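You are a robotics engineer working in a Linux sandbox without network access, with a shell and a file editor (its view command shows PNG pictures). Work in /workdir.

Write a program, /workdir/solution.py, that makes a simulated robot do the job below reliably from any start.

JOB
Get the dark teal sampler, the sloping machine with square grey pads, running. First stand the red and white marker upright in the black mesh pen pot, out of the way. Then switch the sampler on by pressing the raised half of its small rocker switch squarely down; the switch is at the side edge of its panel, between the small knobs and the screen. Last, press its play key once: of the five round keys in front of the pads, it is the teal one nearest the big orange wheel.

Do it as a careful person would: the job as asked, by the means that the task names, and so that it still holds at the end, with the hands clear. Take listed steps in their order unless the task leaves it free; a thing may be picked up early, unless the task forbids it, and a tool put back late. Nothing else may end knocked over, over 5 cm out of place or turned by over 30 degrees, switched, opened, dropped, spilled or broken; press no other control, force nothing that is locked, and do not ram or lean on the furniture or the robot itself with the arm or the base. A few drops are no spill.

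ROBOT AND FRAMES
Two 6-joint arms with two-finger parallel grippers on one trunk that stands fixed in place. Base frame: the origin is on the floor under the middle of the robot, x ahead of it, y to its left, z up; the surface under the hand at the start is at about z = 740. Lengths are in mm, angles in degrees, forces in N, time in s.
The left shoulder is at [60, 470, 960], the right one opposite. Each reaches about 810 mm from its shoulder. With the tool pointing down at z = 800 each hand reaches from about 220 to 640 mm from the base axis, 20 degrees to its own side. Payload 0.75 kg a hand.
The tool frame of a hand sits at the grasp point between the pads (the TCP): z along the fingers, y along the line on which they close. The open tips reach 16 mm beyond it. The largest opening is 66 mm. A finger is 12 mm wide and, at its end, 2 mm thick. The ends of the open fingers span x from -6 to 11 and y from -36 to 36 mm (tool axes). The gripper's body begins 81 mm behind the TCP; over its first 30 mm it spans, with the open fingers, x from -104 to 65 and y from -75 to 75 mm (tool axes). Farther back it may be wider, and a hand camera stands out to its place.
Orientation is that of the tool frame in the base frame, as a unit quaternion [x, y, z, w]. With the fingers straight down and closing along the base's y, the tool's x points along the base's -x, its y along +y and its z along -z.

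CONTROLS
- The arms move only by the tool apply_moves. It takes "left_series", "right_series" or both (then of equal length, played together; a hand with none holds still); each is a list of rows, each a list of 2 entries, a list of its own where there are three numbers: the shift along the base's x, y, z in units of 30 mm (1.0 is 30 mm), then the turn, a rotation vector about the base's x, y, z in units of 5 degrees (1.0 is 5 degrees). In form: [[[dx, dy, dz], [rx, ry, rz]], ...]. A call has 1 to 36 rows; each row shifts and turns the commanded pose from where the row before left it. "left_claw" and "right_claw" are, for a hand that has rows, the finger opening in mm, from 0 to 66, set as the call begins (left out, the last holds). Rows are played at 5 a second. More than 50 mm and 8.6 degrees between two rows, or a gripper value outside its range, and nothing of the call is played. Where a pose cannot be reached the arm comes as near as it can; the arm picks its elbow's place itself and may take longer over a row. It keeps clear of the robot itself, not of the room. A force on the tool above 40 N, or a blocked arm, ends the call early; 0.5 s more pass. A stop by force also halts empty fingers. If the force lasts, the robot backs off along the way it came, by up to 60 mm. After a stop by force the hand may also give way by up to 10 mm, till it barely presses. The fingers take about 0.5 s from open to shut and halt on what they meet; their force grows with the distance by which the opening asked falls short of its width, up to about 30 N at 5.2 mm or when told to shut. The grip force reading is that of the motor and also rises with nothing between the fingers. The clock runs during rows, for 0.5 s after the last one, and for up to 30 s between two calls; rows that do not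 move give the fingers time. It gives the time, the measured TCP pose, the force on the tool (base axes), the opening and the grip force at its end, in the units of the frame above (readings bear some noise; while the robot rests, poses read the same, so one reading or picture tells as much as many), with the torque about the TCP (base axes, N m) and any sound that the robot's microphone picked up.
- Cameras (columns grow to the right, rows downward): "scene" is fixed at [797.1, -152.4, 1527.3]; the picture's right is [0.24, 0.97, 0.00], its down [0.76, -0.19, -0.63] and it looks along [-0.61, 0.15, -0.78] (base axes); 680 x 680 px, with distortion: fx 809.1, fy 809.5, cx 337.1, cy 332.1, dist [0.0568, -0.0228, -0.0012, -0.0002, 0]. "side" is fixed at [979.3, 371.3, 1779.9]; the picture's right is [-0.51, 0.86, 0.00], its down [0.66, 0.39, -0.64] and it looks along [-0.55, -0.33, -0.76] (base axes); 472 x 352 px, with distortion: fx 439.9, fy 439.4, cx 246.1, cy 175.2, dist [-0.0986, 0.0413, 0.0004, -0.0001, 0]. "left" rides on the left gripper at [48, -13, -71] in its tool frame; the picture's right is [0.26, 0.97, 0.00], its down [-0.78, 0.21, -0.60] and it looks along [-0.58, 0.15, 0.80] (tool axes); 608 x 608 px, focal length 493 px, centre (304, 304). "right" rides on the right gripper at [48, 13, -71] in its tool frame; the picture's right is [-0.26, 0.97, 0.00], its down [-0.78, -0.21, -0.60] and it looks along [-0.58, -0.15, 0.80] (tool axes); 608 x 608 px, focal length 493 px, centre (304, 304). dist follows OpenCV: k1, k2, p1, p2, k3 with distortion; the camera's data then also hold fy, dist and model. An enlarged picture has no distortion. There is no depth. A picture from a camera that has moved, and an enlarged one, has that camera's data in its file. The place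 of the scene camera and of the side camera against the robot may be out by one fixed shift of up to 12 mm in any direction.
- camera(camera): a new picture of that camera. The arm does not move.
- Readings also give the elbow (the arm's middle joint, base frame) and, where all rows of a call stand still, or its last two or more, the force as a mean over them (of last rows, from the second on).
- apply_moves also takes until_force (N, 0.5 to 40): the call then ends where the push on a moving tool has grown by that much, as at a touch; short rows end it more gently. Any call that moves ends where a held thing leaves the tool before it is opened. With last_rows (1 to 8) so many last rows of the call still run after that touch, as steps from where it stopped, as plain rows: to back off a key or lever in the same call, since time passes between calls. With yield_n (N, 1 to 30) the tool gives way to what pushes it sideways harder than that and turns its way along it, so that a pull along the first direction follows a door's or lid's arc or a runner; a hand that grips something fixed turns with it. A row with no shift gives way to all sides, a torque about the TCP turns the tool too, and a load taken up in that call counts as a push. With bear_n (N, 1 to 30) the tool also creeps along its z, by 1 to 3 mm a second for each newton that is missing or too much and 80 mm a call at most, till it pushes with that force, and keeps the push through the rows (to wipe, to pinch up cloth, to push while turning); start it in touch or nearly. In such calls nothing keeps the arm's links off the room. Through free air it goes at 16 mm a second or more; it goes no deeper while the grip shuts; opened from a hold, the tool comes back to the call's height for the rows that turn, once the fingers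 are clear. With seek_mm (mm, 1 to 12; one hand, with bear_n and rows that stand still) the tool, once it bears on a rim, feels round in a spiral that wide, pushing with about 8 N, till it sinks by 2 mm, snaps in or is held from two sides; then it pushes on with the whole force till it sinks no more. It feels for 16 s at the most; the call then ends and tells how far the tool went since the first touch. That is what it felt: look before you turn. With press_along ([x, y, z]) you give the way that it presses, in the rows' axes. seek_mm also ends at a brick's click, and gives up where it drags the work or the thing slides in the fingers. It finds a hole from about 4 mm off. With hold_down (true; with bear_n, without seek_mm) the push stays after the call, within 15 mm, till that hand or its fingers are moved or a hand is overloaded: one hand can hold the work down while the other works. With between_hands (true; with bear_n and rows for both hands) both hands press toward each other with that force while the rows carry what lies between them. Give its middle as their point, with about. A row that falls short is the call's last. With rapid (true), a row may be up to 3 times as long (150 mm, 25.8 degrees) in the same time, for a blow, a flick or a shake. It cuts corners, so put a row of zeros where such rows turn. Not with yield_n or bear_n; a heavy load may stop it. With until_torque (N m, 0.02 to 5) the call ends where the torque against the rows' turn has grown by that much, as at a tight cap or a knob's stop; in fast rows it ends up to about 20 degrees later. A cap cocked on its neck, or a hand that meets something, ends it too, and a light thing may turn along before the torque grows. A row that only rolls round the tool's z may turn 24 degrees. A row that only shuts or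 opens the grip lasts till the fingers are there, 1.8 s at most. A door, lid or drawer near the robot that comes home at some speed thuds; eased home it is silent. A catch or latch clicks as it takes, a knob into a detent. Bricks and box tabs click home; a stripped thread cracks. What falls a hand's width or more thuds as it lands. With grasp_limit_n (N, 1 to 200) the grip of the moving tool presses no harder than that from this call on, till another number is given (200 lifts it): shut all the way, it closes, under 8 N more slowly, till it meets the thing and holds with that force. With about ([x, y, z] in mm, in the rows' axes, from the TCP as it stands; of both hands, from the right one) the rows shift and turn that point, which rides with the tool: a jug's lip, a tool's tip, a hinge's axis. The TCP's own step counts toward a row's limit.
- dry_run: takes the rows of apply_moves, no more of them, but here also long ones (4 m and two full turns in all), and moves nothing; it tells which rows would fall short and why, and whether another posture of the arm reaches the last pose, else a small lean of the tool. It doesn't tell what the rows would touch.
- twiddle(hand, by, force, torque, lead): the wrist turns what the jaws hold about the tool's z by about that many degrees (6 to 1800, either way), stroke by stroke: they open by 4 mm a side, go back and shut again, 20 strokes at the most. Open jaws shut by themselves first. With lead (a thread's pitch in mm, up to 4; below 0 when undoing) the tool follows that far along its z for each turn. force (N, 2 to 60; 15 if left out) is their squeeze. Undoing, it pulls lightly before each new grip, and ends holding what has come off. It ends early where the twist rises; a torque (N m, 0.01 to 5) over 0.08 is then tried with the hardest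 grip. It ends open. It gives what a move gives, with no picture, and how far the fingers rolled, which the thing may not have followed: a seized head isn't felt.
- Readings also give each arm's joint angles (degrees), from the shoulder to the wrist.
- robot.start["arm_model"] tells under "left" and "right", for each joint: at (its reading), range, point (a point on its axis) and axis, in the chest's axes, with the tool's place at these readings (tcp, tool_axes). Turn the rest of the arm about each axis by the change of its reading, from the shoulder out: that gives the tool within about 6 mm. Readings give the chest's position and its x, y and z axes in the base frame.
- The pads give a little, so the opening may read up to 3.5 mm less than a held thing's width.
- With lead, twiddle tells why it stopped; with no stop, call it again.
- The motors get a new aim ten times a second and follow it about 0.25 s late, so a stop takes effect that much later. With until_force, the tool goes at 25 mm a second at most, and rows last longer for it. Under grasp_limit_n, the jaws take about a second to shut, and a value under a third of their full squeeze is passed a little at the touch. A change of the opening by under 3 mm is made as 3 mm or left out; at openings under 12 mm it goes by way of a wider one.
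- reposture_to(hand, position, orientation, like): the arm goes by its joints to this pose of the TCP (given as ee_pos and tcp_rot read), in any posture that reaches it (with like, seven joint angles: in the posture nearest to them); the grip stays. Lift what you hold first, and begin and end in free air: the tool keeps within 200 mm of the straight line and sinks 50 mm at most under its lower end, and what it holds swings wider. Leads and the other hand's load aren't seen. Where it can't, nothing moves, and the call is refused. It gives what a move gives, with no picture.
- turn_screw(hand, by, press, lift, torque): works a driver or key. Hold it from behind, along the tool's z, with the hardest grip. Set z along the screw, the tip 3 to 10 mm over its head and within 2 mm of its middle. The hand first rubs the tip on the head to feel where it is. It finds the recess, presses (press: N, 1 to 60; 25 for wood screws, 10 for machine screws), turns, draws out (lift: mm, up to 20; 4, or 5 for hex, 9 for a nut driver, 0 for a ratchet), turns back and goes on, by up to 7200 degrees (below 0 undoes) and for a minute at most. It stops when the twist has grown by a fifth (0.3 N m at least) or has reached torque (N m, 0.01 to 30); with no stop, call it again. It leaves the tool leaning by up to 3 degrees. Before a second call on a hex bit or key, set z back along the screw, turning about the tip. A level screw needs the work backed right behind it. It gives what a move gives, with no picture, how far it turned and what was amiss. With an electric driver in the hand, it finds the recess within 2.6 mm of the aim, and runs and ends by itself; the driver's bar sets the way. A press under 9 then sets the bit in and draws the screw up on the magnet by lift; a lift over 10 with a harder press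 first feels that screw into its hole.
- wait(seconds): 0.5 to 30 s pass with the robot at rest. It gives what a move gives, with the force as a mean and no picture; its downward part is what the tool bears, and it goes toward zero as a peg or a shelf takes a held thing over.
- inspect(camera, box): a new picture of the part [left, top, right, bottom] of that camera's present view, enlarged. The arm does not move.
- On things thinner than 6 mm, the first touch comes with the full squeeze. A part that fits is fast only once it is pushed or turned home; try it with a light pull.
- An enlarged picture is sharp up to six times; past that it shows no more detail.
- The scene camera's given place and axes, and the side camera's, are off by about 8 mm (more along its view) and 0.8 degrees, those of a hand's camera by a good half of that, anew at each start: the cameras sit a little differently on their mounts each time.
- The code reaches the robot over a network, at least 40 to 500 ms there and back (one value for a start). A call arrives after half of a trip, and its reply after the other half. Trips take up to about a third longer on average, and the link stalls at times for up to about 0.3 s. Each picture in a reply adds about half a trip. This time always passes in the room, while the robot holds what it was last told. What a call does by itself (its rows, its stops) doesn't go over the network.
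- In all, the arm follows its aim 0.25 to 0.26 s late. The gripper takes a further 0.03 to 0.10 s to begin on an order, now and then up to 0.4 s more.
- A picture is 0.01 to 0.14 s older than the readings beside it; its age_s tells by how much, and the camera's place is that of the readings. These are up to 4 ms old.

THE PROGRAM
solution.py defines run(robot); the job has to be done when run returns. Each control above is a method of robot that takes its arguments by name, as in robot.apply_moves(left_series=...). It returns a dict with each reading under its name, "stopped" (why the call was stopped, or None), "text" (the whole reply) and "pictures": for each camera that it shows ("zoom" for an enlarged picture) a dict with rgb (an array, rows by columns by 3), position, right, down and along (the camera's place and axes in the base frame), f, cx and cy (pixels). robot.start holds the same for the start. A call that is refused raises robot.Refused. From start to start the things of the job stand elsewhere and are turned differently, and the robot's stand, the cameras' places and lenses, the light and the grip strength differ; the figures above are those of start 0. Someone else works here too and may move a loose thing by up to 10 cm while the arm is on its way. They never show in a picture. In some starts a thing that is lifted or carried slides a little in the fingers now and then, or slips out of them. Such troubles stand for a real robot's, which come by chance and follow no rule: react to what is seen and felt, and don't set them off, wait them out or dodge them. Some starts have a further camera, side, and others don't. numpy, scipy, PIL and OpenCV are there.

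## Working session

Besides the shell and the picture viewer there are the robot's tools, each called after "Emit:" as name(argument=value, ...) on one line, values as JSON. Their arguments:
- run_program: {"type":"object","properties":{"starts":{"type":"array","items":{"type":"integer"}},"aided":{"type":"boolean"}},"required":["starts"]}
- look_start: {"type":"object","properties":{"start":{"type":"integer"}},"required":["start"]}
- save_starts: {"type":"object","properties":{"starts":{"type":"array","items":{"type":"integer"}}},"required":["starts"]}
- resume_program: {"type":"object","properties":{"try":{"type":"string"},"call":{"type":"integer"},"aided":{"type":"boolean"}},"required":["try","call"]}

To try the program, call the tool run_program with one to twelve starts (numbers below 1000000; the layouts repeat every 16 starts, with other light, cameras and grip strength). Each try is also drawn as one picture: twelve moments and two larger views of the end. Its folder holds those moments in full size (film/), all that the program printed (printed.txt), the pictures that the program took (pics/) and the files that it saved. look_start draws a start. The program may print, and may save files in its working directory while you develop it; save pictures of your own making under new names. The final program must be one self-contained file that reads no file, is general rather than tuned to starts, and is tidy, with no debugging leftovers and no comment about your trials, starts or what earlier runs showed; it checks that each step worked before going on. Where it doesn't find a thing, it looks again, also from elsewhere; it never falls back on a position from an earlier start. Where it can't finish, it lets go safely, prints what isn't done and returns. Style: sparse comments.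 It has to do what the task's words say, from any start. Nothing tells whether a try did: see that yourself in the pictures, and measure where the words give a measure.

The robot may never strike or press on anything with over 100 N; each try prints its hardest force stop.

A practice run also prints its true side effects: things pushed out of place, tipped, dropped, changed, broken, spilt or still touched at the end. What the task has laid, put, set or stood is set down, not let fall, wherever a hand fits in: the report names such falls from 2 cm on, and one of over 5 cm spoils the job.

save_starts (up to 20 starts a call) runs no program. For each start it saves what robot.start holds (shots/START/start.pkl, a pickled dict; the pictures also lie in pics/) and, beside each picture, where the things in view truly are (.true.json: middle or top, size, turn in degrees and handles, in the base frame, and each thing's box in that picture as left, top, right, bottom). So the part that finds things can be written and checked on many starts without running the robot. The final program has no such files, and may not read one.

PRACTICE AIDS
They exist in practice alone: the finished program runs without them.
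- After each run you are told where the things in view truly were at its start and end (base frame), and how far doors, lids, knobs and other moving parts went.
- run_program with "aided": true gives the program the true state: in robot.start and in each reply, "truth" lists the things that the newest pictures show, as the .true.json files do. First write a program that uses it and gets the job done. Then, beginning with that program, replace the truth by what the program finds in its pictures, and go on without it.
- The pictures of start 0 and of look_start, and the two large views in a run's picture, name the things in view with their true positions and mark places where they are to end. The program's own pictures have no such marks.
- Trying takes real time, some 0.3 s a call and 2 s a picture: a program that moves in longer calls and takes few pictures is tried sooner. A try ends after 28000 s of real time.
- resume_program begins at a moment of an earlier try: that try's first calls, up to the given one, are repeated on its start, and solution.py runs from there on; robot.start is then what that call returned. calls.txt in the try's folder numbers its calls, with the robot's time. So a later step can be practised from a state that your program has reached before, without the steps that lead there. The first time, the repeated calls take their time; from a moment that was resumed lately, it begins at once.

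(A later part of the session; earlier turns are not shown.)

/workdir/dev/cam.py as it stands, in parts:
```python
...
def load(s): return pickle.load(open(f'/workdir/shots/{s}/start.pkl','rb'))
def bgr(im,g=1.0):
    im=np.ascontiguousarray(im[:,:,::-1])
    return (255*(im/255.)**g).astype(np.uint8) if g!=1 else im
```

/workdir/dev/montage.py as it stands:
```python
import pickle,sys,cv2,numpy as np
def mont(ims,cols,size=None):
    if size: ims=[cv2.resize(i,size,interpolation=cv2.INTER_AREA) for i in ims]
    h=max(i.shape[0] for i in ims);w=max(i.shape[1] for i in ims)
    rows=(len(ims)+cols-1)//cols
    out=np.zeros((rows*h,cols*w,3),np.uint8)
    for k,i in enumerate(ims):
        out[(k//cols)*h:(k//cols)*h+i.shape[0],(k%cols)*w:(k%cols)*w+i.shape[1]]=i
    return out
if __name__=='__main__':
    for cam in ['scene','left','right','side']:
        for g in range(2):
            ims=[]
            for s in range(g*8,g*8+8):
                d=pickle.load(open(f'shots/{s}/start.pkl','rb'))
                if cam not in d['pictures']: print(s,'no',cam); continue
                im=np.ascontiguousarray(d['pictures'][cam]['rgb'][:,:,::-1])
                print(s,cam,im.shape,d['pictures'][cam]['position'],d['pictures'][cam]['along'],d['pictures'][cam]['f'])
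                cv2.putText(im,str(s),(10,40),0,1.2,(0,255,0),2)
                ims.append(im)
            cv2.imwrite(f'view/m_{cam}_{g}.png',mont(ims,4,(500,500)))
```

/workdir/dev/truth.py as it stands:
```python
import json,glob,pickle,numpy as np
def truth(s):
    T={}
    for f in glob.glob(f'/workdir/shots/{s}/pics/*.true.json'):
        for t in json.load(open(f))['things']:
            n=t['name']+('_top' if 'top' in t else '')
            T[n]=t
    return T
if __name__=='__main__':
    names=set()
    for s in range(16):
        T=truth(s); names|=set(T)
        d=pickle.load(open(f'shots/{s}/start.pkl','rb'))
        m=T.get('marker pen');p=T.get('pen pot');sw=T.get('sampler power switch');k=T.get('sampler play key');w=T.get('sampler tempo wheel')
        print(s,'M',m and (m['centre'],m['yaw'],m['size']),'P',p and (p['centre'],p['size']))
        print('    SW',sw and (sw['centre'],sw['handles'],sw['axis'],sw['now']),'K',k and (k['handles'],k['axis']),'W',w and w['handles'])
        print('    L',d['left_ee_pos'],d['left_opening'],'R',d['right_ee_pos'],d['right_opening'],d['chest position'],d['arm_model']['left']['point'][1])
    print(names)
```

View /workdir/view/a.png

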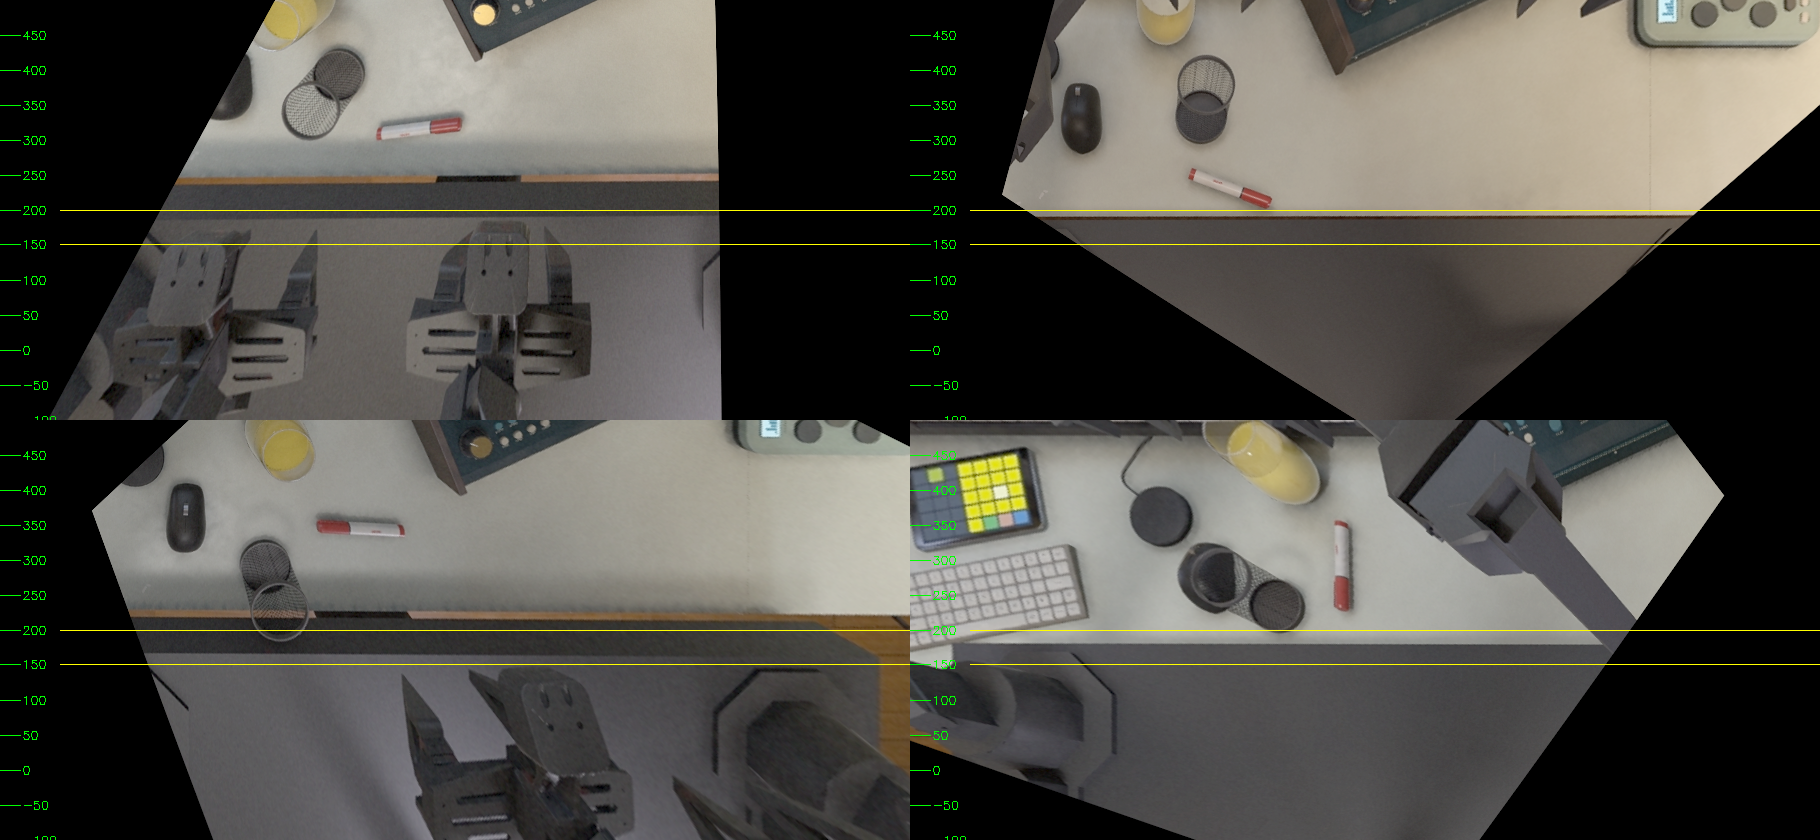

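```bash
cd /workdir; cat > dev/xlib.py <<'E'
import numpy as np, cv2, pickle
from scipy.spatial.transform import Rotation as Rot
def rv(v): return Rot.from_rotvec(v).as_matrix()
def lg(R): return Rot.from_matrix(R).as_rotvec()
def unit(v): v=np.asarray(v,float); return v/np.linalg.norm(v)
def toolR(z,x):
    z=unit(z); x=np.asarray(x,float); x=unit(x-z*(x@z)); return np.c_[x,np.cross(z,x),z]
class X:
    def __init__(s,robot):
        s.r=robot; s.last=robot.start; s.log=[]
        s.cmd={h:s.pose(h) for h in('left','right')}
        s.keep('start',robot.start)
    def pose(s,h,d=None):
        d=d or s.last
        return np.array(d[h+'_ee_pos'],float),Rot.from_quat(d[h+'_tcp_rot']).as_matrix()
    def keep(s,tag,d):
        e=dict(d); e['tag']=tag; e['cmd']={h:(p.copy(),R.copy()) for h,(p,R) in s.cmd.items()}
        if 'left_ee_pos' not in e:
            for k,v in s.last.items():
                if k.startswith(('left_','right_')): e[k]=v
        s.log.append(e)
    def save(s): pickle.dump(s.log,open('log.pkl','wb'))
    def go(s,h,p,R=None,claw=None,step=30,ang=6,tag='go',still=0,**kw):
        p0,R0=s.cmd[h]; R=R0 if R is None else R; p=np.asarray(p,float)
        w=np.degrees(lg(R@R0.T)); n=max(1,int(np.ceil(max(np.linalg.norm(p-p0)/step,np.linalg.norm(w)/ang))))
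        rows=[[list((p-p0)/n/30),list(w/n/5)]]*n+[[[0,0,0],[0,0,0]]]*still
        for i in range(0,len(rows),36):
            a={h+'_series':rows[i:i+36]}
            if claw is not None: a[h+'_claw']=claw
            s.last=s.r.apply_moves(**a,**kw)
            if s.last['stopped']: break
        s.cmd[h]=(p,R); s.keep(tag,s.last)
        q,Q=s.pose(h)
        print(tag,h,'t',s.last['clock'],'cmd',p.round(1),'err',(q-p).round(1),np.degrees(lg(Q@R.T)).round(1),'F',s.last[h+'_force'],'J',s.last[h+'_joint angles'],s.last[h+'_opening'],s.last['stopped'],list(s.last.get('pictures',{})))
        return s.last
    def pic(s,c,tag='pic'):
        d=s.r.camera(camera=c); s.keep(tag,d); return d
    def zoom(s,c,box,tag='zoom'):
        d=s.r.inspect(camera=c,box=box); s.keep(tag,d); return d
E
cat > dev/x1.py <<'E'
def run(robot):
    x=X(robot)
    D=toolR([0,0,-1],[-1,0,0])
    d=x.go('right',[336,-150,1045],D)
    print(d['text']); print(list(d))
    d=x.pic('right'); print(d['text'],list(d))
    d=x.zoom('right',[200,200,400,400]); print(d['text'],list(d),{k:(v.shape if k=='rgb' else v) for k,v in d['pictures']['zoom'].items()})
    x.go('left',[330,300,1045],D)
    for cl in (40,20,0):
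        x.go('right',[336,-150,1045],D,claw=cl,still=3); x.pic('right','claw%d'%cl)
    for k,(p,z,xx) in enumerate([
        ([420,-150,980],[0,0,-1],[-1,0,0]),
        ([450,-150,960],[-.3,0,-1],[-1,0,0]),
        ([470,-220,940],[-.3,0,-1],[-1,-.4,0]),
        ([470,-100,940],[-.1,0,-1],[-1,-.4,0]),
        ([500,-60,900],[0.2,0.2,-1],[-1,-.5,0]),
        ([520,-30,880],[0.3,0.3,-1],[-1,-.8,0]),
        ([470,-150,900],[0.,0.,-1],[-1,-.5,0]),
        ([470,-270,900],[0.,0.,-1],[-1,-.5,0]),
        ([470,-200,1000],[-.5,0.,-1],[-1,-.5,0]),
        ([400,-200,1000],[0,0.,-1],[-1,.8,0]),
        ([336,-150,1045],[0,0,-1],[-1,0,0])]):
        x.go('right',p,toolR(z,xx),claw=66 if k%2 else 0,still=2); x.pic('right','s%d'%k)
    for i in range(8): x.go('right',x.cmd['right'][0]+[1,0,0],tag='small')
    for i in range(8): x.go('right',x.cmd['right'][0]+[-1,0,0],tag='small')
    for i in range(6): x.go('right',x.cmd['right'][0]+[0,2,0],tag='small')
    for i in range(6): x.go('right',x.cmd['right'][0]+[0,0,-2],tag='small')
    for i in range(8): x.go('right',x.cmd['right'][0]+[0,0,2],tag='small')
    x.save()
E
cat dev/xlib.py dev/x1.py > solution.py
```

```text
(no output)
```

Emit:
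run_program(starts=[0], aided=true)

```text
start 0: the program ran to its end; ended at 74 s after 68 calls; force stops 0; side effects: none; picture: runs/004_start0/film.png
truly, at the start (base frame, mm): marker pen middle [245.0, 64.0, 749.0], turned -83.0 degrees; pen pot top [332.0, 196.0, 744.0], turned 130.0 degrees; sampler power switch middle [568.0, 17.0, 822.0], turned to -12.0 degrees (shut -12.0, open 12.0); sampler play key middle [514.0, -196.0, 807.0], slid to -0.0 (shut 0.0, open 2.0); sampler tempo wheel middle [464.0, -50.0, 814.0], turned to 90.0 degrees (shut 0.0, open 270.0); pen pot middle [332.0, 196.0, 789.0], turned 130.0 degrees; sampler bar key middle [466.0, -96.0, 806.0], slid to -0.0 (shut 0.0, open 2.0); sampler step key middle [475.0, -116.0, 806.0], slid to -0.0 (shut 0.0, open 2.0); sampler tap key middle [485.0, -135.0, 806.0], slid to -0.0 (shut 0.0, open 2.0); sampler loop key middle [490.0, -85.0, 808.0], slid to -0.0 (shut 0.0, open 2.0); sampler song key middle [499.0, -105.0, 808.0], slid to -0.0 (shut 0.0, open 2.0); sampler undo key middle [494.0, -155.0, 806.0], slid to -0.0 (shut 0.0, open 2.0); sampler trim key middle [508.0, -125.0, 808.0], slid to -0.0 (shut 0.0, open 2.0); sampler load key middle [517.0, -144.0, 808.0], slid to -0.0 (shut 0.0, open 2.0); sampler record gain knob middle [513.0, -8.0, 823.0], turned to 135.0 degrees (shut 0.0, open 270.0); sampler volume knob middle [529.0, -42.0, 823.0], turned to 135.0 degrees (shut 0.0, open 270.0)
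truly, at the end (base frame, mm): marker pen middle [245.0, 64.0, 749.0], turned -83.0 degrees; pen pot top [332.0, 196.0, 744.0], turned 130.0 degrees; sampler power switch middle [568.0, 17.0, 822.0], turned to -12.0 degrees (shut -12.0, open 12.0); sampler play key middle [514.0, -196.0, 807.0], slid to -0.0 (shut 0.0, open 2.0); sampler bar key middle [466.0, -96.0, 806.0], slid to -0.0 (shut 0.0, open 2.0); sampler step key middle [475.0, -116.0, 806.0], slid to -0.0 (shut 0.0, open 2.0); sampler tempo wheel middle [464.0, -50.0, 814.0], turned to 90.0 degrees (shut 0.0, open 270.0); sampler tap key middle [485.0, -135.0, 806.0], slid to -0.0 (shut 0.0, open 2.0); pen pot middle [332.0, 196.0, 789.0], turned 130.0 degrees; sampler undo key middle [494.0, -155.0, 806.0], slid to -0.0 (shut 0.0, open 2.0); sampler loop key middle [490.0, -85.0, 808.0], slid to -0.0 (shut 0.0, open 2.0); sampler song key middle [499.0, -105.0, 808.0], slid to -0.0 (shut 0.0, open 2.0); sampler trim key middle [508.0, -125.0, 808.0], slid to -0.0 (shut 0.0, open 2.0); drinking glass middle [466.0, 236.0, 799.0], turned -90.0 degrees; sampler load key middle [517.0, -144.0, 808.0], slid to -0.0 (shut 0.0, open 2.0); computer mouse middle [315.0, 369.0, 761.0], turned -92.0 degrees
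truly, parts that move: sampler power switch turns from -12 (shut) to 12 (open) degrees: -12 at the start, -12 to -12 on the way, -12 at the end; sampler play key slides from 0 (shut) to 2 (open) mm: -0 at the start, -0 to -0 on the way, -0 at the end; sampler tempo wheel turns from 0 (shut) to 270 (open) degrees: 90 at the start, 90 to 90 on the way, 90 at the end; sampler bar key slides from 0 (shut) to 2 (open) mm: -0 at the start, -0 to -0 on the way, -0 at the end; sampler step key slides from 0 (shut) to 2 (open) mm: -0 at the start, -0 to -0 on the way, -0 at the end; sampler tap key slides from 0 (shut) to 2 (open) mm: -0 at the start, -0 to -0 on the way, -0 at the end; sampler loop key slides from 0 (shut) to 2 (open) mm: -0 at the start, -0 to -0 on the way, -0 at the end; sampler song key slides from 0 (shut) to 2 (open) mm: -0 at the start, -0 to -0 on the way, -0 at the end
 336. -140. 1045.] err [-1.2 -6.3 -4.6] [-0.3 -1.4  0. ] F [-8.5, -13.2, -7.9] J [50.3, 12.4, 0.0, 77.6, -1.3, 89.4, 50.2] 0.0 None []
small right t 59.9 cmd [ 336. -138. 1045.] err [-1.5 -6.3 -2.4] [-0.2 -1.6  0. ] F [-10.3, -14.9, -8.5] J [50.5, 12.5, 0.0, 77.0, -1.3, 89.7, 50.4] 0.0 None []
small right t 60.9 cmd [ 336. -138. 1043.] err [-1.7 -5.9 -0.4] [-0.2 -1.6  0. ] F [-3.2, -4.8, 0.0] J [50.6, 12.5, 0.0, 77.0, -1.3, 89.7, 50.5] 0.0 None []
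small right t 61.9 cmd [ 336. -138. 1041.] err [-0.9 -4.8  1.4] [ 0.  -1.8  0. ] F [2.3, 1.5, 6.8] J [50.6, 12.6, 0.0, 77.0, -1.3, 89.3, 50.5] 0.0 None []
small right t 62.9 cmd [ 336. -138. 1039.] err [-0.9 -4.6  1.4] [ 0.  -1.8  0. ] F [3.9, 3.6, 6.9] J [50.6, 12.6, 0.0, 77.4, -1.3, 88.9, 50.5] 0.0 None []
small right t 63.9 cmd [ 336. -138. 1037.] err [-0.7 -4.7  1.3] [ 0.1 -1.8  0. ] F [3.9, 3.5, 6.5] J [50.6, 12.6, 0.0, 77.8, -1.3, 88.5, 50.5] 0.0 None []
small right t 64.8 cmd [ 336. -138. 1035.] err [-0.8 -4.4  1.4] [ 0.1 -1.8  0. ] F [2.9, 3.4, 7.6] J [50.6, 12.6, 0.0, 78.1, -1.3, 88.1, 50.5] 0.0 None []
small right t 65.8 cmd [ 336. -138. 1033.] err [-1.  -4.9  0.9] [ 0.  -1.8  0.1] F [3.3, 3.8, 7.1] J [50.6, 12.6, 0.0, 78.6, -1.3, 87.7, 50.5] 0.0 None []
small right t 66.8 cmd [ 336. -138. 1035.] err [-1.1 -5.  -1.4] [ 0.  -1.8  0.1] F [-2.1, -3.6, 0.0] J [50.6, 12.6, 0.0, 78.6, -1.3, 87.7, 50.5] 0.0 None []
small right t 67.8 cmd [ 336. -138. 1037.] err [-1.9 -5.6 -3.5] [-0.3 -1.5  0.1] F [-6.7, -8.3, -5.4] J [50.6, 12.6, 0.0, 78.6, -1.3, 88.0, 50.5] 0.0 None []
small right t 68.7 cmd [ 336. -138. 1039.] err [-2.4 -6.1 -4.4] [-0.3 -1.4  0.1] F [-10.5, -11.1, -8.3] J [50.6, 12.6, 0.0, 78.4, -1.3, 88.4, 50.5] 0.0 None []
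small right t 69.7 cmd [ 336. -138. 1041.] err [-1.9 -5.7 -4.8] [-0.3 -1.5  0.1] F [-9.2, -12.2, -7.7] J [50.6, 12.7, 0.0, 78.0, -1.4, 88.7, 50.5] 0.0 None []
small right t 70.7 cmd [ 336. -138. 1043.] err [-2.  -5.7 -3.9] [-0.3 -1.5  0. ] F [-10.1, -13.6, -7.9] J [50.6, 12.7, 0.0, 77.5, -1.4, 89.2, 50.5] 0.0 None []
small right t 71.7 cmd [ 336. -138. 1045.] err [-1.8 -5.7 -3.4] [-0.3 -1.5  0. ] F [-9.9, -12.3, -8.8] J [50.6, 12.7, 0.0, 77.0, -1.4, 89.6, 50.5] 0.0 None []
small right t 72.7 cmd [ 336. -138. 1047.] err [-1.9 -5.7 -4.5] [-0.3 -1.5  0. ] F [-10.3, -12.3, -7.8] J [50.6, 12.7, 0.0, 76.8, -1.4, 89.9, 50.5] 0.0 None []
small right t 73.6 cmd [ 336. -138. 1049.] err [-2.2 -5.8 -4.5] [-0.3 -1.4  0. ] F [-10.9, -12.0, -8.1] J [50.6, 12.7, 0.0, 76.4, -1.4, 90.3, 50.5] 0.0 None []
```

```bash
cd /workdir; ls runs/004_start0 runs/004_start0/pics | head -30; head -c 9000 runs/004_start0/printed.txt | cut -c1-330; head -5 runs/004_start0/calls.txt | cut -c1-200
```

```text
runs/004_start0:
calls.txt
film
film.png
log.pkl
pics
printed.txt
solution.py

runs/004_start0/pics:
000_left.json
000_left.png
000_right.json
000_right.png
000_scene.json
000_scene.png
000_side.json
000_side.png
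002_right.json
002_right.png
003_zoom.json
003_zoom.png
007_right.json
007_right.png
009_right.json
009_right.png
011_right.json
011_right.png
014_right.json
014_right.png
go right t 1.1 cmd [ 336. -150. 1045.] err [ 2.2  2.2 -6.5] [-0.9  0.7  0.1] F [12.3, 15.3, 6.7] J [49.2, 13.8, 0.0, 75.9, 0.0, 91.4, 49.0] 66.0 None []
clock: 1.1
left_ee_pos: [330.3, 127.0, 1044.4]
left_tcp_rot: [0.001, 1.0, 0.005, -0.005]
left_force: [1.5, -2.9, 1.9]
left_moment: [0.26, 0.13, 0.02]
left_opening: 66.0
left_grip_force: 0.0
left_joint angles: [51.7, 15.9, 0.0, 71.8, 0.1, 93.1, 51.6]
left_elbow: [146.0, 359.9, 1232.0]
right_ee_pos: [338.2, -147.8, 1038.5]
right_tcp_rot: [-0.001, 1.0, -0.008, -0.006]
right_force: [12.3, 15.3, 6.7]
right_moment: [-0.26, 0.08, -0.03]
right_opening: 66.0
right_grip_force: 0.1
right_joint angles: [49.2, 13.8, 0.0, 75.9, 0.0, 91.4, 49.0]
right_elbow: [145.0, -372.0, 1237.0]
right joints allow a turn about the tool's z of: [120.0, -220.0]
chest position: [0.0, 0.1, 959.9]
chest axes: [[1.0, 0.0, 0.0], [0.0, 1.0, 0.0], [0.0, 0.0, 1.0]]
['stopped', 'text', 'clock', 'left_ee_pos', 'left_tcp_rot', 'left_force', 'left_moment', 'left_opening', 'left_grip_force', 'left_joint angles', 'left_elbow', 'right_ee_pos', 'right_tcp_rot', 'right_force', 'right_moment', 'right_opening', 'right_grip_force', 'right_joint angles', 'right_elbow', "right joints allow a turn about 
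taken ['stopped', 'text', 'taken', 'truth', 'pictures']
3.04 times; it has an f, cx and cy of its own ['stopped', 'text', '3.04 times; it has an f, cx and cy of its own', 'truth', 'pictures'] {'position': array([ 290.8, -134.6, 1110. ]), 'right': array([ 0.2537,  0.9671, -0.0184]), 'down': array([ 0.7849, -0.1948,  0.5883]), 'along': array([ 0.5653, -0.1637, -0.8085]), 'f': 1497.5, '
go left t 3.8 cmd [ 330.  300. 1045.] err [ 1.3 -2.7  0.7] [0.2 0.5 0.1] F [12.2, -8.6, 6.2] J [32.4, -6.7, 0.0, 100.5, 0.1, 86.8, 32.4] 66.0 None []
go right t 5.5 cmd [ 336. -150. 1045.] err [ 1.3  1.2 -6.6] [-0.9  0.8  0.1] F [9.6, 11.2, 2.9] J [49.2, 13.6, 0.0, 76.3, 0.0, 91.3, 49.0] 40.0 None []
go right t 7.7 cmd [ 336. -150. 1045.] err [ 1.1  0.9 -6.8] [-0.9  0.8  0.1] F [11.4, 14.6, 6.0] J [49.2, 13.6, 0.0, 76.4, 0.0, 91.3, 49.0] 20.0 None []
go right t 9.8 cmd [ 336. -150. 1045.] err [ 1.5  1.4 -6.7] [-0.6  0.7  0.1] F [9.5, 11.5, 2.7] J [49.1, 13.5, 0.0, 76.5, 0.1, 91.0, 49.0] 0.0 None []
go right t 12.2 cmd [ 420. -150.  980.] err [-3.2 -2.1  1.9] [0.1 0.1 0.1] F [-15.5, -13.2, -4.8] J [41.7, 24.6, 0.0, 70.4, 0.2, 85.1, 41.5] 0.0 None []
go right t 14.4 cmd [ 450. -150.  960.] err [-2.1 -0.5  1.9] [ 0.3 -0.1 -0.3] F [-23.7, -17.5, -6.9] J [35.6, 42.8, 0.0, 44.6, 10.3, 105.8, 37.4] 66.0 None []
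go right t 16.7 cmd [ 470. -220.  940.] err [ -2.1   0.3 -12.4] [-0.1  2.  -0.6] F [24.3, 12.9, 2.9] J [27.9, 39.4, 0.0, 57.8, 8.8, 99.4, 5.9] 0.0 None []
go right t 19.1 cmd [ 470. -100.  940.] err [-2.4 -3.9  0.8] [ 0.8  0.5 -0.2] F [-24.0, -21.1, -7.1] J [40.2, 48.3, 0.0, 37.0, 4.7, 98.9, 19.0] 66.0 None []
go right t 21.5 cmd [500. -60. 900.] err [ -2.6  -4.9 -19.9] [-0.8  2.1  0.1] F [18.2, 16.0, -1.7] J [42.3, 45.0, 0.0, 55.7, 1.6, 65.6, 15.9] 0.0 None []
go right t 23.6 cmd [520. -30. 880.] err [-2.7 -4.9 -1.3] [0.2 1.2 0. ] F [-16.9, -16.3, 1.1] J [43.1, 47.3, 0.0, 53.4, 1.8, 57.1, 4.4] 66.0 None []
go right t 26.1 cmd [ 470. -150.  900.] err [ -4.1  -1.5 -13.3] [-0.2  1.8  0.1] F [8.6, 7.4, -4.2] J [37.8, 37.8, 0.0, 66.6, 1.0, 77.2, 10.8] 0.0 None []
go right t 28.4 cmd [ 470. -270.  900.] err [-2.9 -0.7 -9.4] [ 0.1  1.8 -0.1] F [17.0, 9.0, -2.2] J [25.7, 25.3, 0.0, 87.3, 1.0, 69.0, -1.3] 65.8 None []
go right t 30.6 cmd [ 470. -200. 1000.] err [-0.5 -6.2 -4. ] [ 0.6 -1.2 -0.7] F [-24.0, -12.5, -7.4] J [27.8, 49.9, 0.0, 26.9, 15.1, 124.8, 5.4] 0.0 None []
go right t 34.7 cmd [ 400. -200. 1000.] err [  1.1  -4.3 -13. ] [-2.4  0.1  0.2] F [15.9, 10.6, 3.9] J [38.7, 16.2, 0.0, 82.4, -1.7, 82.9, 77.4] 66.0 None []
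go right t 37.7 cmd [ 336. -150. 1045.] err [  0.8  -4.5 -15.4] [-1.9 -0.3 -0.6] F [3.0, 2.9, -5.5] J [49.4, 12.7, 0.0, 79.2, -1.4, 89.3, 50.0] 0.0 None []
small right t 39.2 cmd [ 337. -150. 1045.] err [ -0.1  -4.2 -13.9] [-1.7 -0.2 -0.5] F [0.5, 0.3, -6.5] J [49.4, 12.7, 0.0, 79.0, -1.3, 89.4, 49.7] 0.0 None []
small right t 40.2 cmd [ 338. -150. 1045.] err [ -1.   -4.2 -13.6] [-1.6 -0.3 -0.1] F [-0.4, 0.3, -6.7] J [49.3, 12.7, 0.0, 79.0, -1.2, 89.4, 49.4] 0.0 None []
small right t 41.2 cmd [ 339. -150. 1045.] err [ -1.8  -4.3 -13.3] [-1.5 -0.3 -0.1] F [1.6, 2.5, -3.7] J [49.3, 12.6, 0.0, 79.0, -1.2, 89.4, 49.4] 0.0 None []
small right t 42.1 cmd [ 340. -150. 1045.] err [ -1.8  -5.2 -12.9] [-1.5 -0.5 -0.1] F [-2.1, -2.1, -7.5] J [49.1, 12.6, 0.0, 78.9, -1.2, 89.4, 49.2] 0.0 None []
small right t 43.1 cmd [ 341. -150. 1045.] err [ -1.9  -5.1 -12.2] [-1.4 -0.5 -0.1] F [-3.9, -3.1, -6.4] J [49.0, 12.6, 0.0, 78.8, -1.2, 89.4, 49.1] 0.0 None []
small right t 44.1 cmd [ 342. -150. 1045.] err [ -1.8  -4.9 -10.8] [-1.1 -0.6 -0.1] F [-5.2, -5.6, -8.3] J [48.9, 12.6, 0.0, 78.5, -1.2, 89.4, 49.0] 0.0 None []
small right t 45.0 cmd [ 343. -150. 1045.] err [-1.8 -5.1 -9.7] [-1.  -0.7 -0.1] F [-6.8, -6.2, -7.9] J [48.8, 12.6, 0.0, 78.4, -1.2, 89.4, 48.9] 0.0 None []
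small right t 46.0 cmd [ 344. -150. 1045.] err [-2.  -4.8 -8.8] [-0.9 -0.8 -0.1] F [-6.1, -7.1, -8.2] J [48.7, 12.6, 0.0, 78.2, -1.2, 89.4, 48.8] 0.0 None []
small right t 47.0 cmd [ 343. -150. 1045.] err [-0.9 -4.7 -8.5] [-0.9 -0.9 -0.1] F [-3.2, -4.4, -6.2] J [48.7, 12.6, 0.0, 78.1, -1.2, 89.4, 48.8] 0.0 None []
small right t 47.9 cmd [ 342. -150. 1045.] err [ 0.1 -4.7 -8.3] [-0.9 -0.9 -0.1] F [2.5, 1.8, -1.1] J [48.7, 12.6, 0.0, 78.1, -1.2, 89.4, 48.8] 0.0 None []
small right t 49.0 cmd [ 341. -150. 1045.] err [ 0.6 -4.3 -8.2] [-0.9 -0.9  0. ] F [4.7, 4.0, 1.3] J [48.8, 12.5, 0.0, 78.1, -1.2, 89.4, 48.8] 0.0 None []
small right t 50.0 cmd [ 340. -150. 1045.] err [ 0.6 -3.8 -8.3] [-0.9 -0.9  0. ] F [11.0, 11.2, 5.6] J [49.0, 12.5, 0.0, 78.2, -1.3, 89.4, 49.0] 0.0 None []
small right t 50.9 cmd [ 339. -150. 1045.] err [ 0.9 -3.5 -8.9] [-1.  -0.9  0. ] F [11.1, 11.1, 6.9] J [49.1, 12.5, 0.0, 78.3, -1.3, 89.4, 49.1] 0.0 None []
small right t 52.0 cmd [ 338. -150. 1045.] err [ 1.  -3.1 -9.2] [-1.  -0.9  0. ] F [11.7, 11.7, 5.9] J [49.2, 12.5, 0.0, 78.4, -1.3, 89.4, 49.2] 0.0 None []
small right t 52.9 cmd [ 337. -150. 1045.] err [  1.3  -3.5 -10.3] [-1.1 -0.7  0. ] F [12.6, 14.3, 5.7] J [49.3, 12.5, 0.0, 78.6, -1.3, 89.4, 49.3] 0.0 None []
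small right t 54.0 cmd [ 336. -150. 1045.] err [  1.7  -3.2 -10.6] [-1.1 -0.7  0. ] F [11.5, 14.1, 5.5] J [49.4, 12.4, 0.0, 78.7, -1.3, 89.3, 49.4] 0.0 None []
small right t 55.0 cmd [ 336. -148. 1045.] err [  1.   -4.5 -10.7] [-1.1 -0.7  0. ] F [9.3, 8.9, 3.2] J [49.5, 12.4, 0.0, 78.8, -1.3, 89.3, 49.5] 0.0 None []
small right t 56.0 cmd [ 336. -146. 1045.] err [ -1.   -5.3 -10.4] [-1.1 -0.8  0. ] F [0.2, -1.9, -3.9] J [49.8, 12.4, 0.0, 78.8, -1.3, 89.3, 49.8] 0.0 None []
small right t 57.0 cmd [ 336. -144. 1045.] err [-0.6 -6.1 -8.7] [-0.9 -1.   0. ] F [-5.0, -9.0, -8.3] J [49.9, 12.4, 0.0, 78.4, -1.3, 89.3, 49.8] 0.0 None []
small right t 58.0 cmd [ 336. -142. 1045.] err [-1.3 -6.3 -7.3] [-0.8 -1.1  0.1] F [-7.2, -8.5, -8.4] J [50.1, 12.4, 0.0, 78.2, -1.3, 89.3, 50.1] 0.0 None []
small right t 59.0 cmd [ 336. -140. 1045.] err [-1.2 -6.3 -4.6] [-0.3 -1.4  0. ] F [-8.5, -13.2, -7.9] J [50.3, 12.4, 0.0, 77.6, -1.3, 89.4, 50.2] 0.0 None []
small right t 59.9 cmd [ 336. -138. 1045.] err [-1.5 -6.3 -2.4] [-0.2 -1.6  0. ] F [-10.3, -14.9, -8.5] J [50.5, 12.5, 0.0, 77.0, -1.3, 89.7, 50.4] 0.0 None []
small right t 60.9 cmd [ 336. -138. 1043.] err [-1.7 -5.9 -0.4] [-0.2 -1.6  0. ] F [-3.2, -4.8, 0.0] J [50.6, 12.5, 0.0, 77.0, -1.3, 89.7, 50.5] 0.0 None []
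small right t 61.9 cmd [ 336. -138. 1041.] err [-0.9 -4.8  1.4] [ 0.  -1.8  0. ] F [2.3, 1.5, 6.8] J [50.6, 12.6, 0.0, 77.0, -1.3, 89.3, 50.5] 0.0 None []
small right t 62.9 cmd [ 336. -138. 1039.] err [-0.9 -4.6  1.4] [ 0.  -1.8  0. ] F [3.9, 3.6, 6.9] J [50.6, 12.6, 0.0, 77.4, -1.3, 88.9, 50.5] 0.0 None []
small right t 63.9 cmd [ 336. -138. 1037.] err [-0.7 -4.7  1.3] [ 0.1 -1.8  0. ] F [3.9, 3.5, 6.5] J [50.6, 12.6, 0.0, 77.8, -1.3, 88.5, 50.5] 0.0 None []
small right t 64.8 cmd [ 336. -138. 1035.] err [-0.8 -4.4  1.4] [ 0.1 -1.8  0. ] F [2.9, 3.4, 7.6] J [50.6, 12.6, 0.0, 78.1, -1.3, 88.1, 50.5] 0.0 None []
small right t 65.8 cmd [ 336. -138. 1033.] err [-1.  -4.9  0.9] [ 0.  -1.8  0.1] F [3.3, 3.8, 7.1] J [50.6, 12.6, 0.0, 78.6, -1.3, 87.7, 50.5] 0.0 None []
small right t 66.8 cmd [ 336. -138. 1035.] err [-1.1 -5.  -1.4] [ 0.  -1.8  0.1] F [-2.1, -3.6, 0.0] J [50.6, 12.6, 0.0, 78.6, -1.3, 87.7, 50.5] 0.0 None []
small right t 67.8 cmd [ 336. -138. 1037.] err [-1.9 -5.6 -3.5] [-0.3 -1.5  0.1] F [-6.7, -8.3, -5.4] J [50.6, 12.6, 0.0, 78.6, -1.3, 88.0, 50.5] 0.0 None []
small right t 68.7 cmd [ 336. -138. 1039.] err [-2.4 -6.1 -4.4] [-0.3 -1.4  0.1] F [-10.5, -11.1, -8.3] J [50.6, 12.6, 0.0, 78.4, -1.3, 88.4, 50.5] 0.0 None []
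small right t 69.7 cmd [ 336. -138. 1041.] err [-1
1 1.1 s apply_moves
2 1.3 s camera
3 1.7 s inspect
4 3.8 s apply_moves
5 5.5 s apply_moves
```

```bash
cd /workdir; cat > dev/show.py <<'E'
import sys,pickle; sys.path.insert(0,'/workdir/dev')
from cam import *
from montage import mont
def pics(run,pred=lambda t:True):
    L=pickle.load(open(f'/workdir/runs/{run}/log.pkl','rb'))
    return [(e['tag'],c,p,e) for e in L for c,p in e.get('pictures',{}).items() if pred(e['tag'])]
def lab(im,t):
    cv2.putText(im,t,(5,25),0,.8,(0,255,0),2); return im
E
python3 - <<'E'
import sys; sys.path.insert(0,'dev')
from show import *
P=pics('004_start0',lambda t:t!='start' )
print([(t,p['rgb'].shape) for t,c,p,e in P])
cv2.imwrite('view/a.png',mont([lab(bgr(p['rgb'],.7),t) for t,c,p,e in P if t in('claw40','claw20','claw0','s1','s2','s4','s5','s6','s7','s8','s9','s3')],4,(480,480)))
E
```

```text
[('pic', (608, 608, 3)), ('zoom', (608, 608, 3)), ('claw40', (608, 608, 3)), ('claw20', (608, 608, 3)), ('claw0', (608, 608, 3)), ('s0', (608, 608, 3)), ('s1', (608, 608, 3)), ('s2', (608, 608, 3)), ('s3', (608, 608, 3)), ('s4', (608, 608, 3)), ('s5', (608, 608, 3)), ('s6', (608, 608, 3)), ('s7', (608, 608, 3)), ('s8', (608, 608, 3)), ('s9', (608, 608, 3)), ('s10', (608, 608, 3))]
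```

View /workdir/view/a.png

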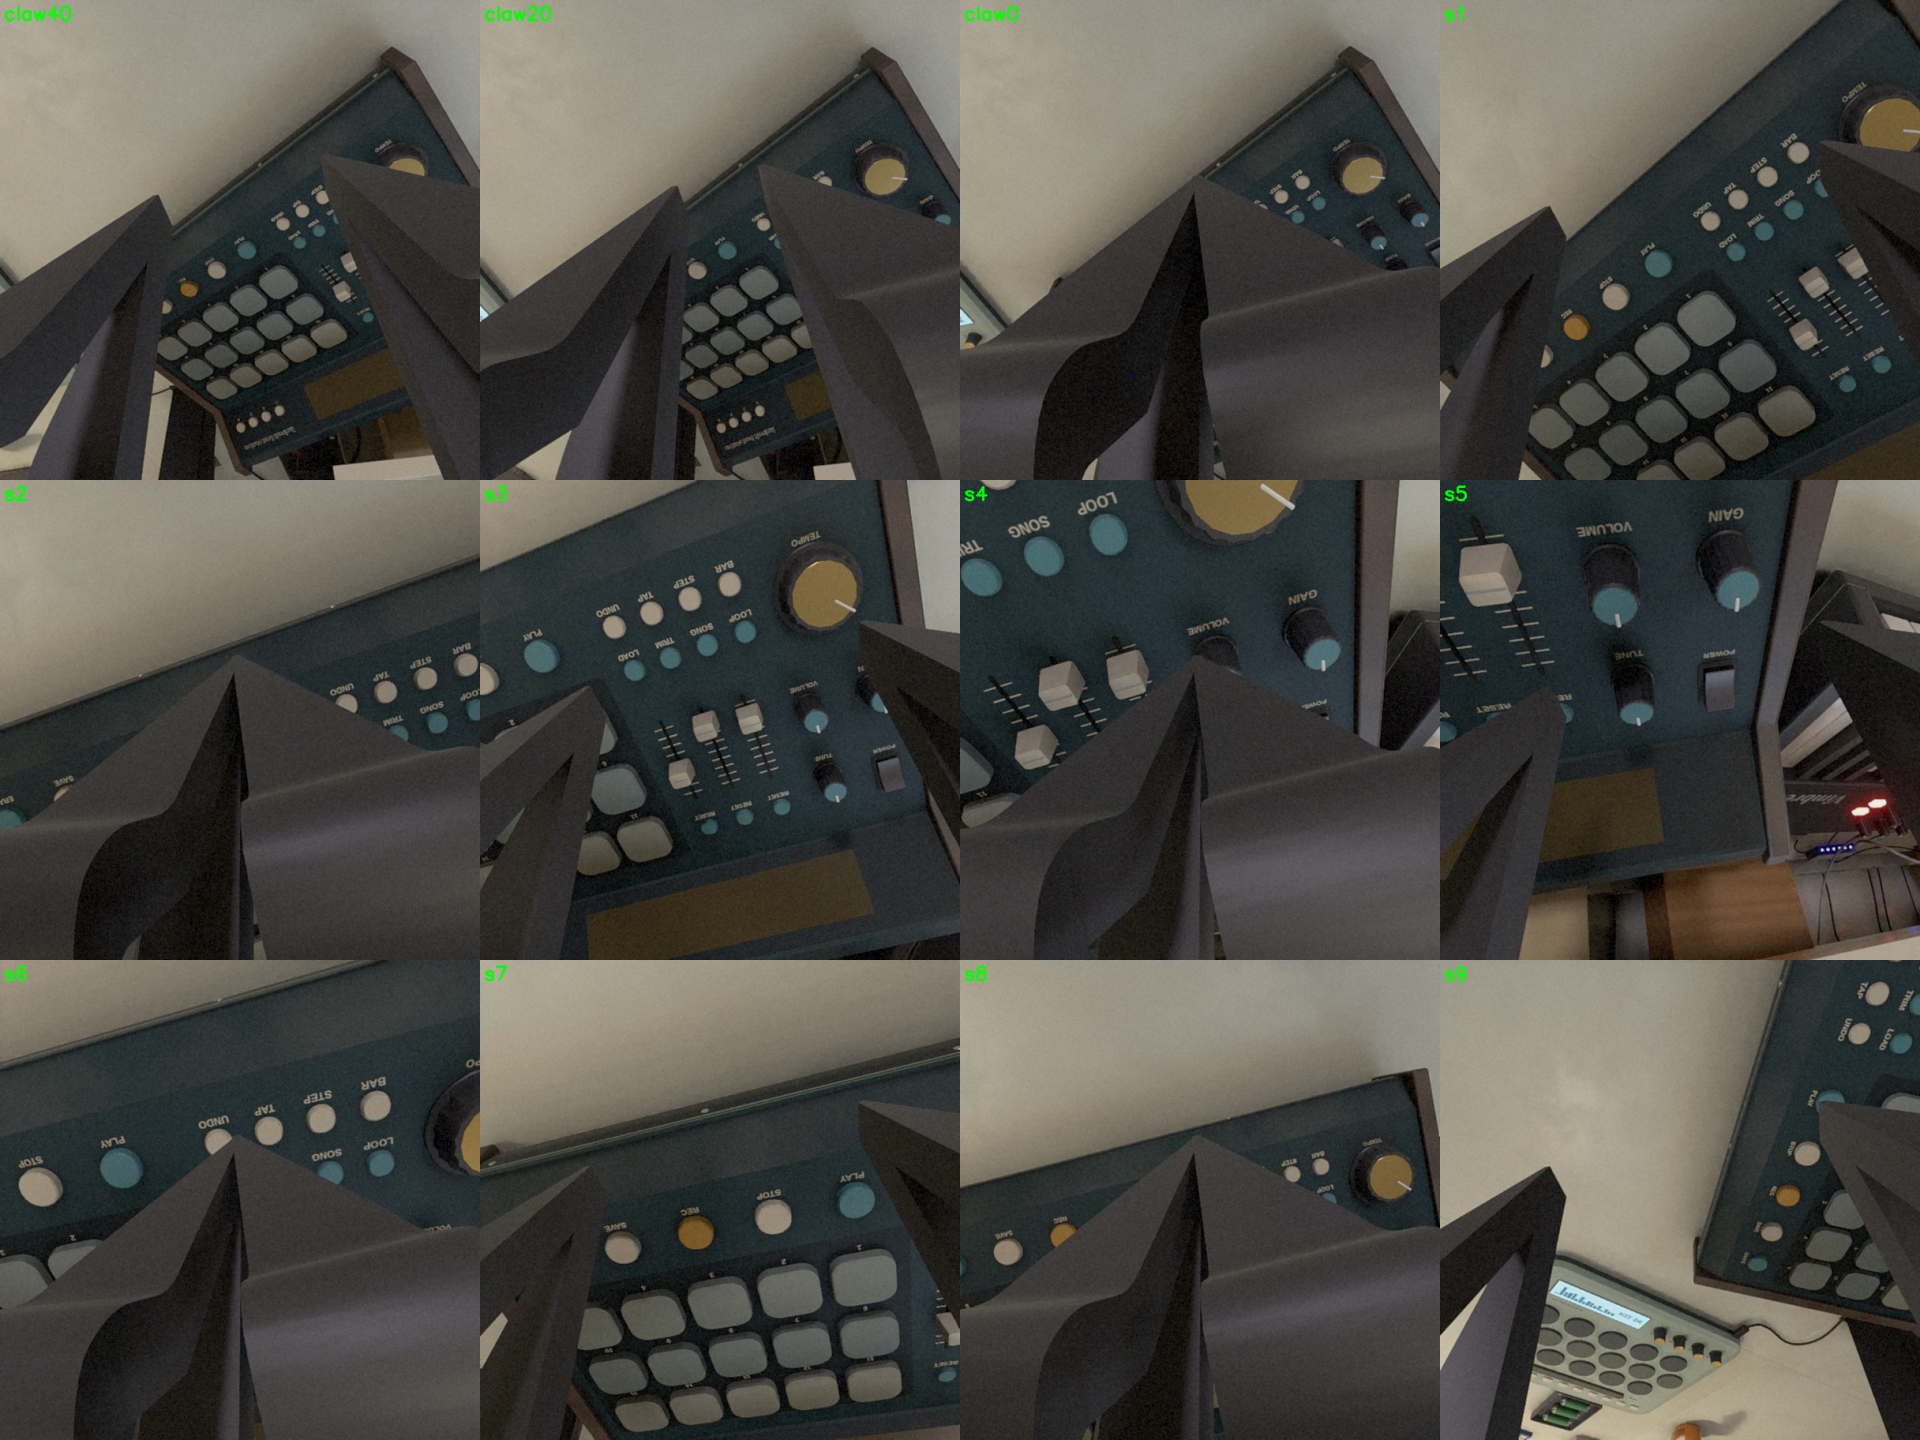

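```bash
cd /workdir; python3 - <<'E'
import sys; sys.path.insert(0,'dev')
from show import *
from truth import truth
from scipy.spatial.transform import Rotation as Rot
a=np.radians(25);s=np.radians(5.7)
Rp=np.array([[np.cos(a)*np.cos(s),np.sin(a)*np.cos(s),np.sin(s)],[-np.sin(a),np.cos(a),0],[-np.sin(s)*np.cos(a),-np.sin(s)*np.sin(a),np.cos(s)]]).T
acc={}
for st in range(32):
    T=truth(st); sw=T['sampler power switch']; R=Rp
    if st%16==4: R=Rot.from_euler('z',-45,degrees=True).as_matrix()@Rp
    for n,t in T.items():
        if n.startswith('sampler'):
            acc.setdefault(n,[]).append(np.r_[(np.array(t['handles'][0])-sw['pivot'])@R,(np.array(t['centre'])-sw['pivot'])@R,(np.array(t.get('pivot',t['centre']))-sw['pivot'])@R])
np.set_printoptions(suppress=True,linewidth=200)
for n,v in acc.items(): print(n,len(v),np.unique(np.array(v).round(1),axis=0).mean(0).round(1))
P=pics('004_start0',lambda t:t in('s3','pic'))
cv2.imwrite('view/a.png',mont([cv2.resize(bgr(p['rgb'],.7),None,fx=1.5,fy=1.5) for t,c,p,e in P],2))
E
```

```text
sampler power switch 32 [-1.2 -0.1  5.2 -0.5  0.3  2.   0.   0.   0. ]
sampler play key 32 [-140.1 -170.1    2.9 -139.7 -170.1    0.9 -139.7 -170.1    0.9]
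sampler tempo wheel 31 [-122.8  -17.     8.2 -123.   -17.     6.2 -123.   -17.1   -1.8]
sampler bar key 30 [-140.9  -59.     1.  -141.   -59.     0.  -141.   -59.     0. ]
sampler step key 30 [-141.2  -81.1    1.  -141.4  -81.1    0.  -141.4  -81.1    0. ]
sampler tap key 29 [-141.6 -103.     1.  -140.7 -102.8   -0.  -140.7 -102.8   -0. ]
sampler loop key 28 [-115.1  -59.     1.4 -115.   -59.1   -0.5 -115.   -59.1   -0.5]
sampler song key 28 [-115.   -81.4    1.4 -115.2  -81.4   -0.6 -115.2  -81.4   -0.6]
sampler undo key 24 [-140.9 -125.1    1.  -140.8 -124.8   -0.  -140.8 -124.8   -0. ]
sampler trim key 24 [-115.  -102.9    1.4 -115.2 -102.9   -0.6 -115.2 -102.9   -0.6]
sampler load key 16 [-115.3 -125.2    1.4 -115.3 -124.9   -0.6 -115.3 -124.9   -0.6]
sampler record gain knob 27 [-59.9   0.2  10.  -60.    0.2   9.  -60.1   0.3  -2.1]
sampler volume knob 20 [-60.  -37.   10.  -60.  -37.    9.  -60.2 -37.1  -2. ]
sampler decay slider 3 [-71.1 -97.8   8.1 -71.3 -97.8   6.2 -71.3 -97.8   6.2]
sampler attack slider 6 [-66.8 -72.    7.6 -66.9 -72.    6.6 -66.9 -72.    6.6]
sampler filter slider 1 [ -45.6 -124.3    8.6  -44.9 -124.     6.5  -44.9 -124.     6.5]
sampler tune knob 1 [-10.1 -37.   10.  -10.2 -37.    9.1 -10.3 -36.7  -2. ]
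sampler decay reset key 1 [  4.7 -97.3   1.5   4.9 -98.2  -0.5   4.9 -98.2  -0.5]
```

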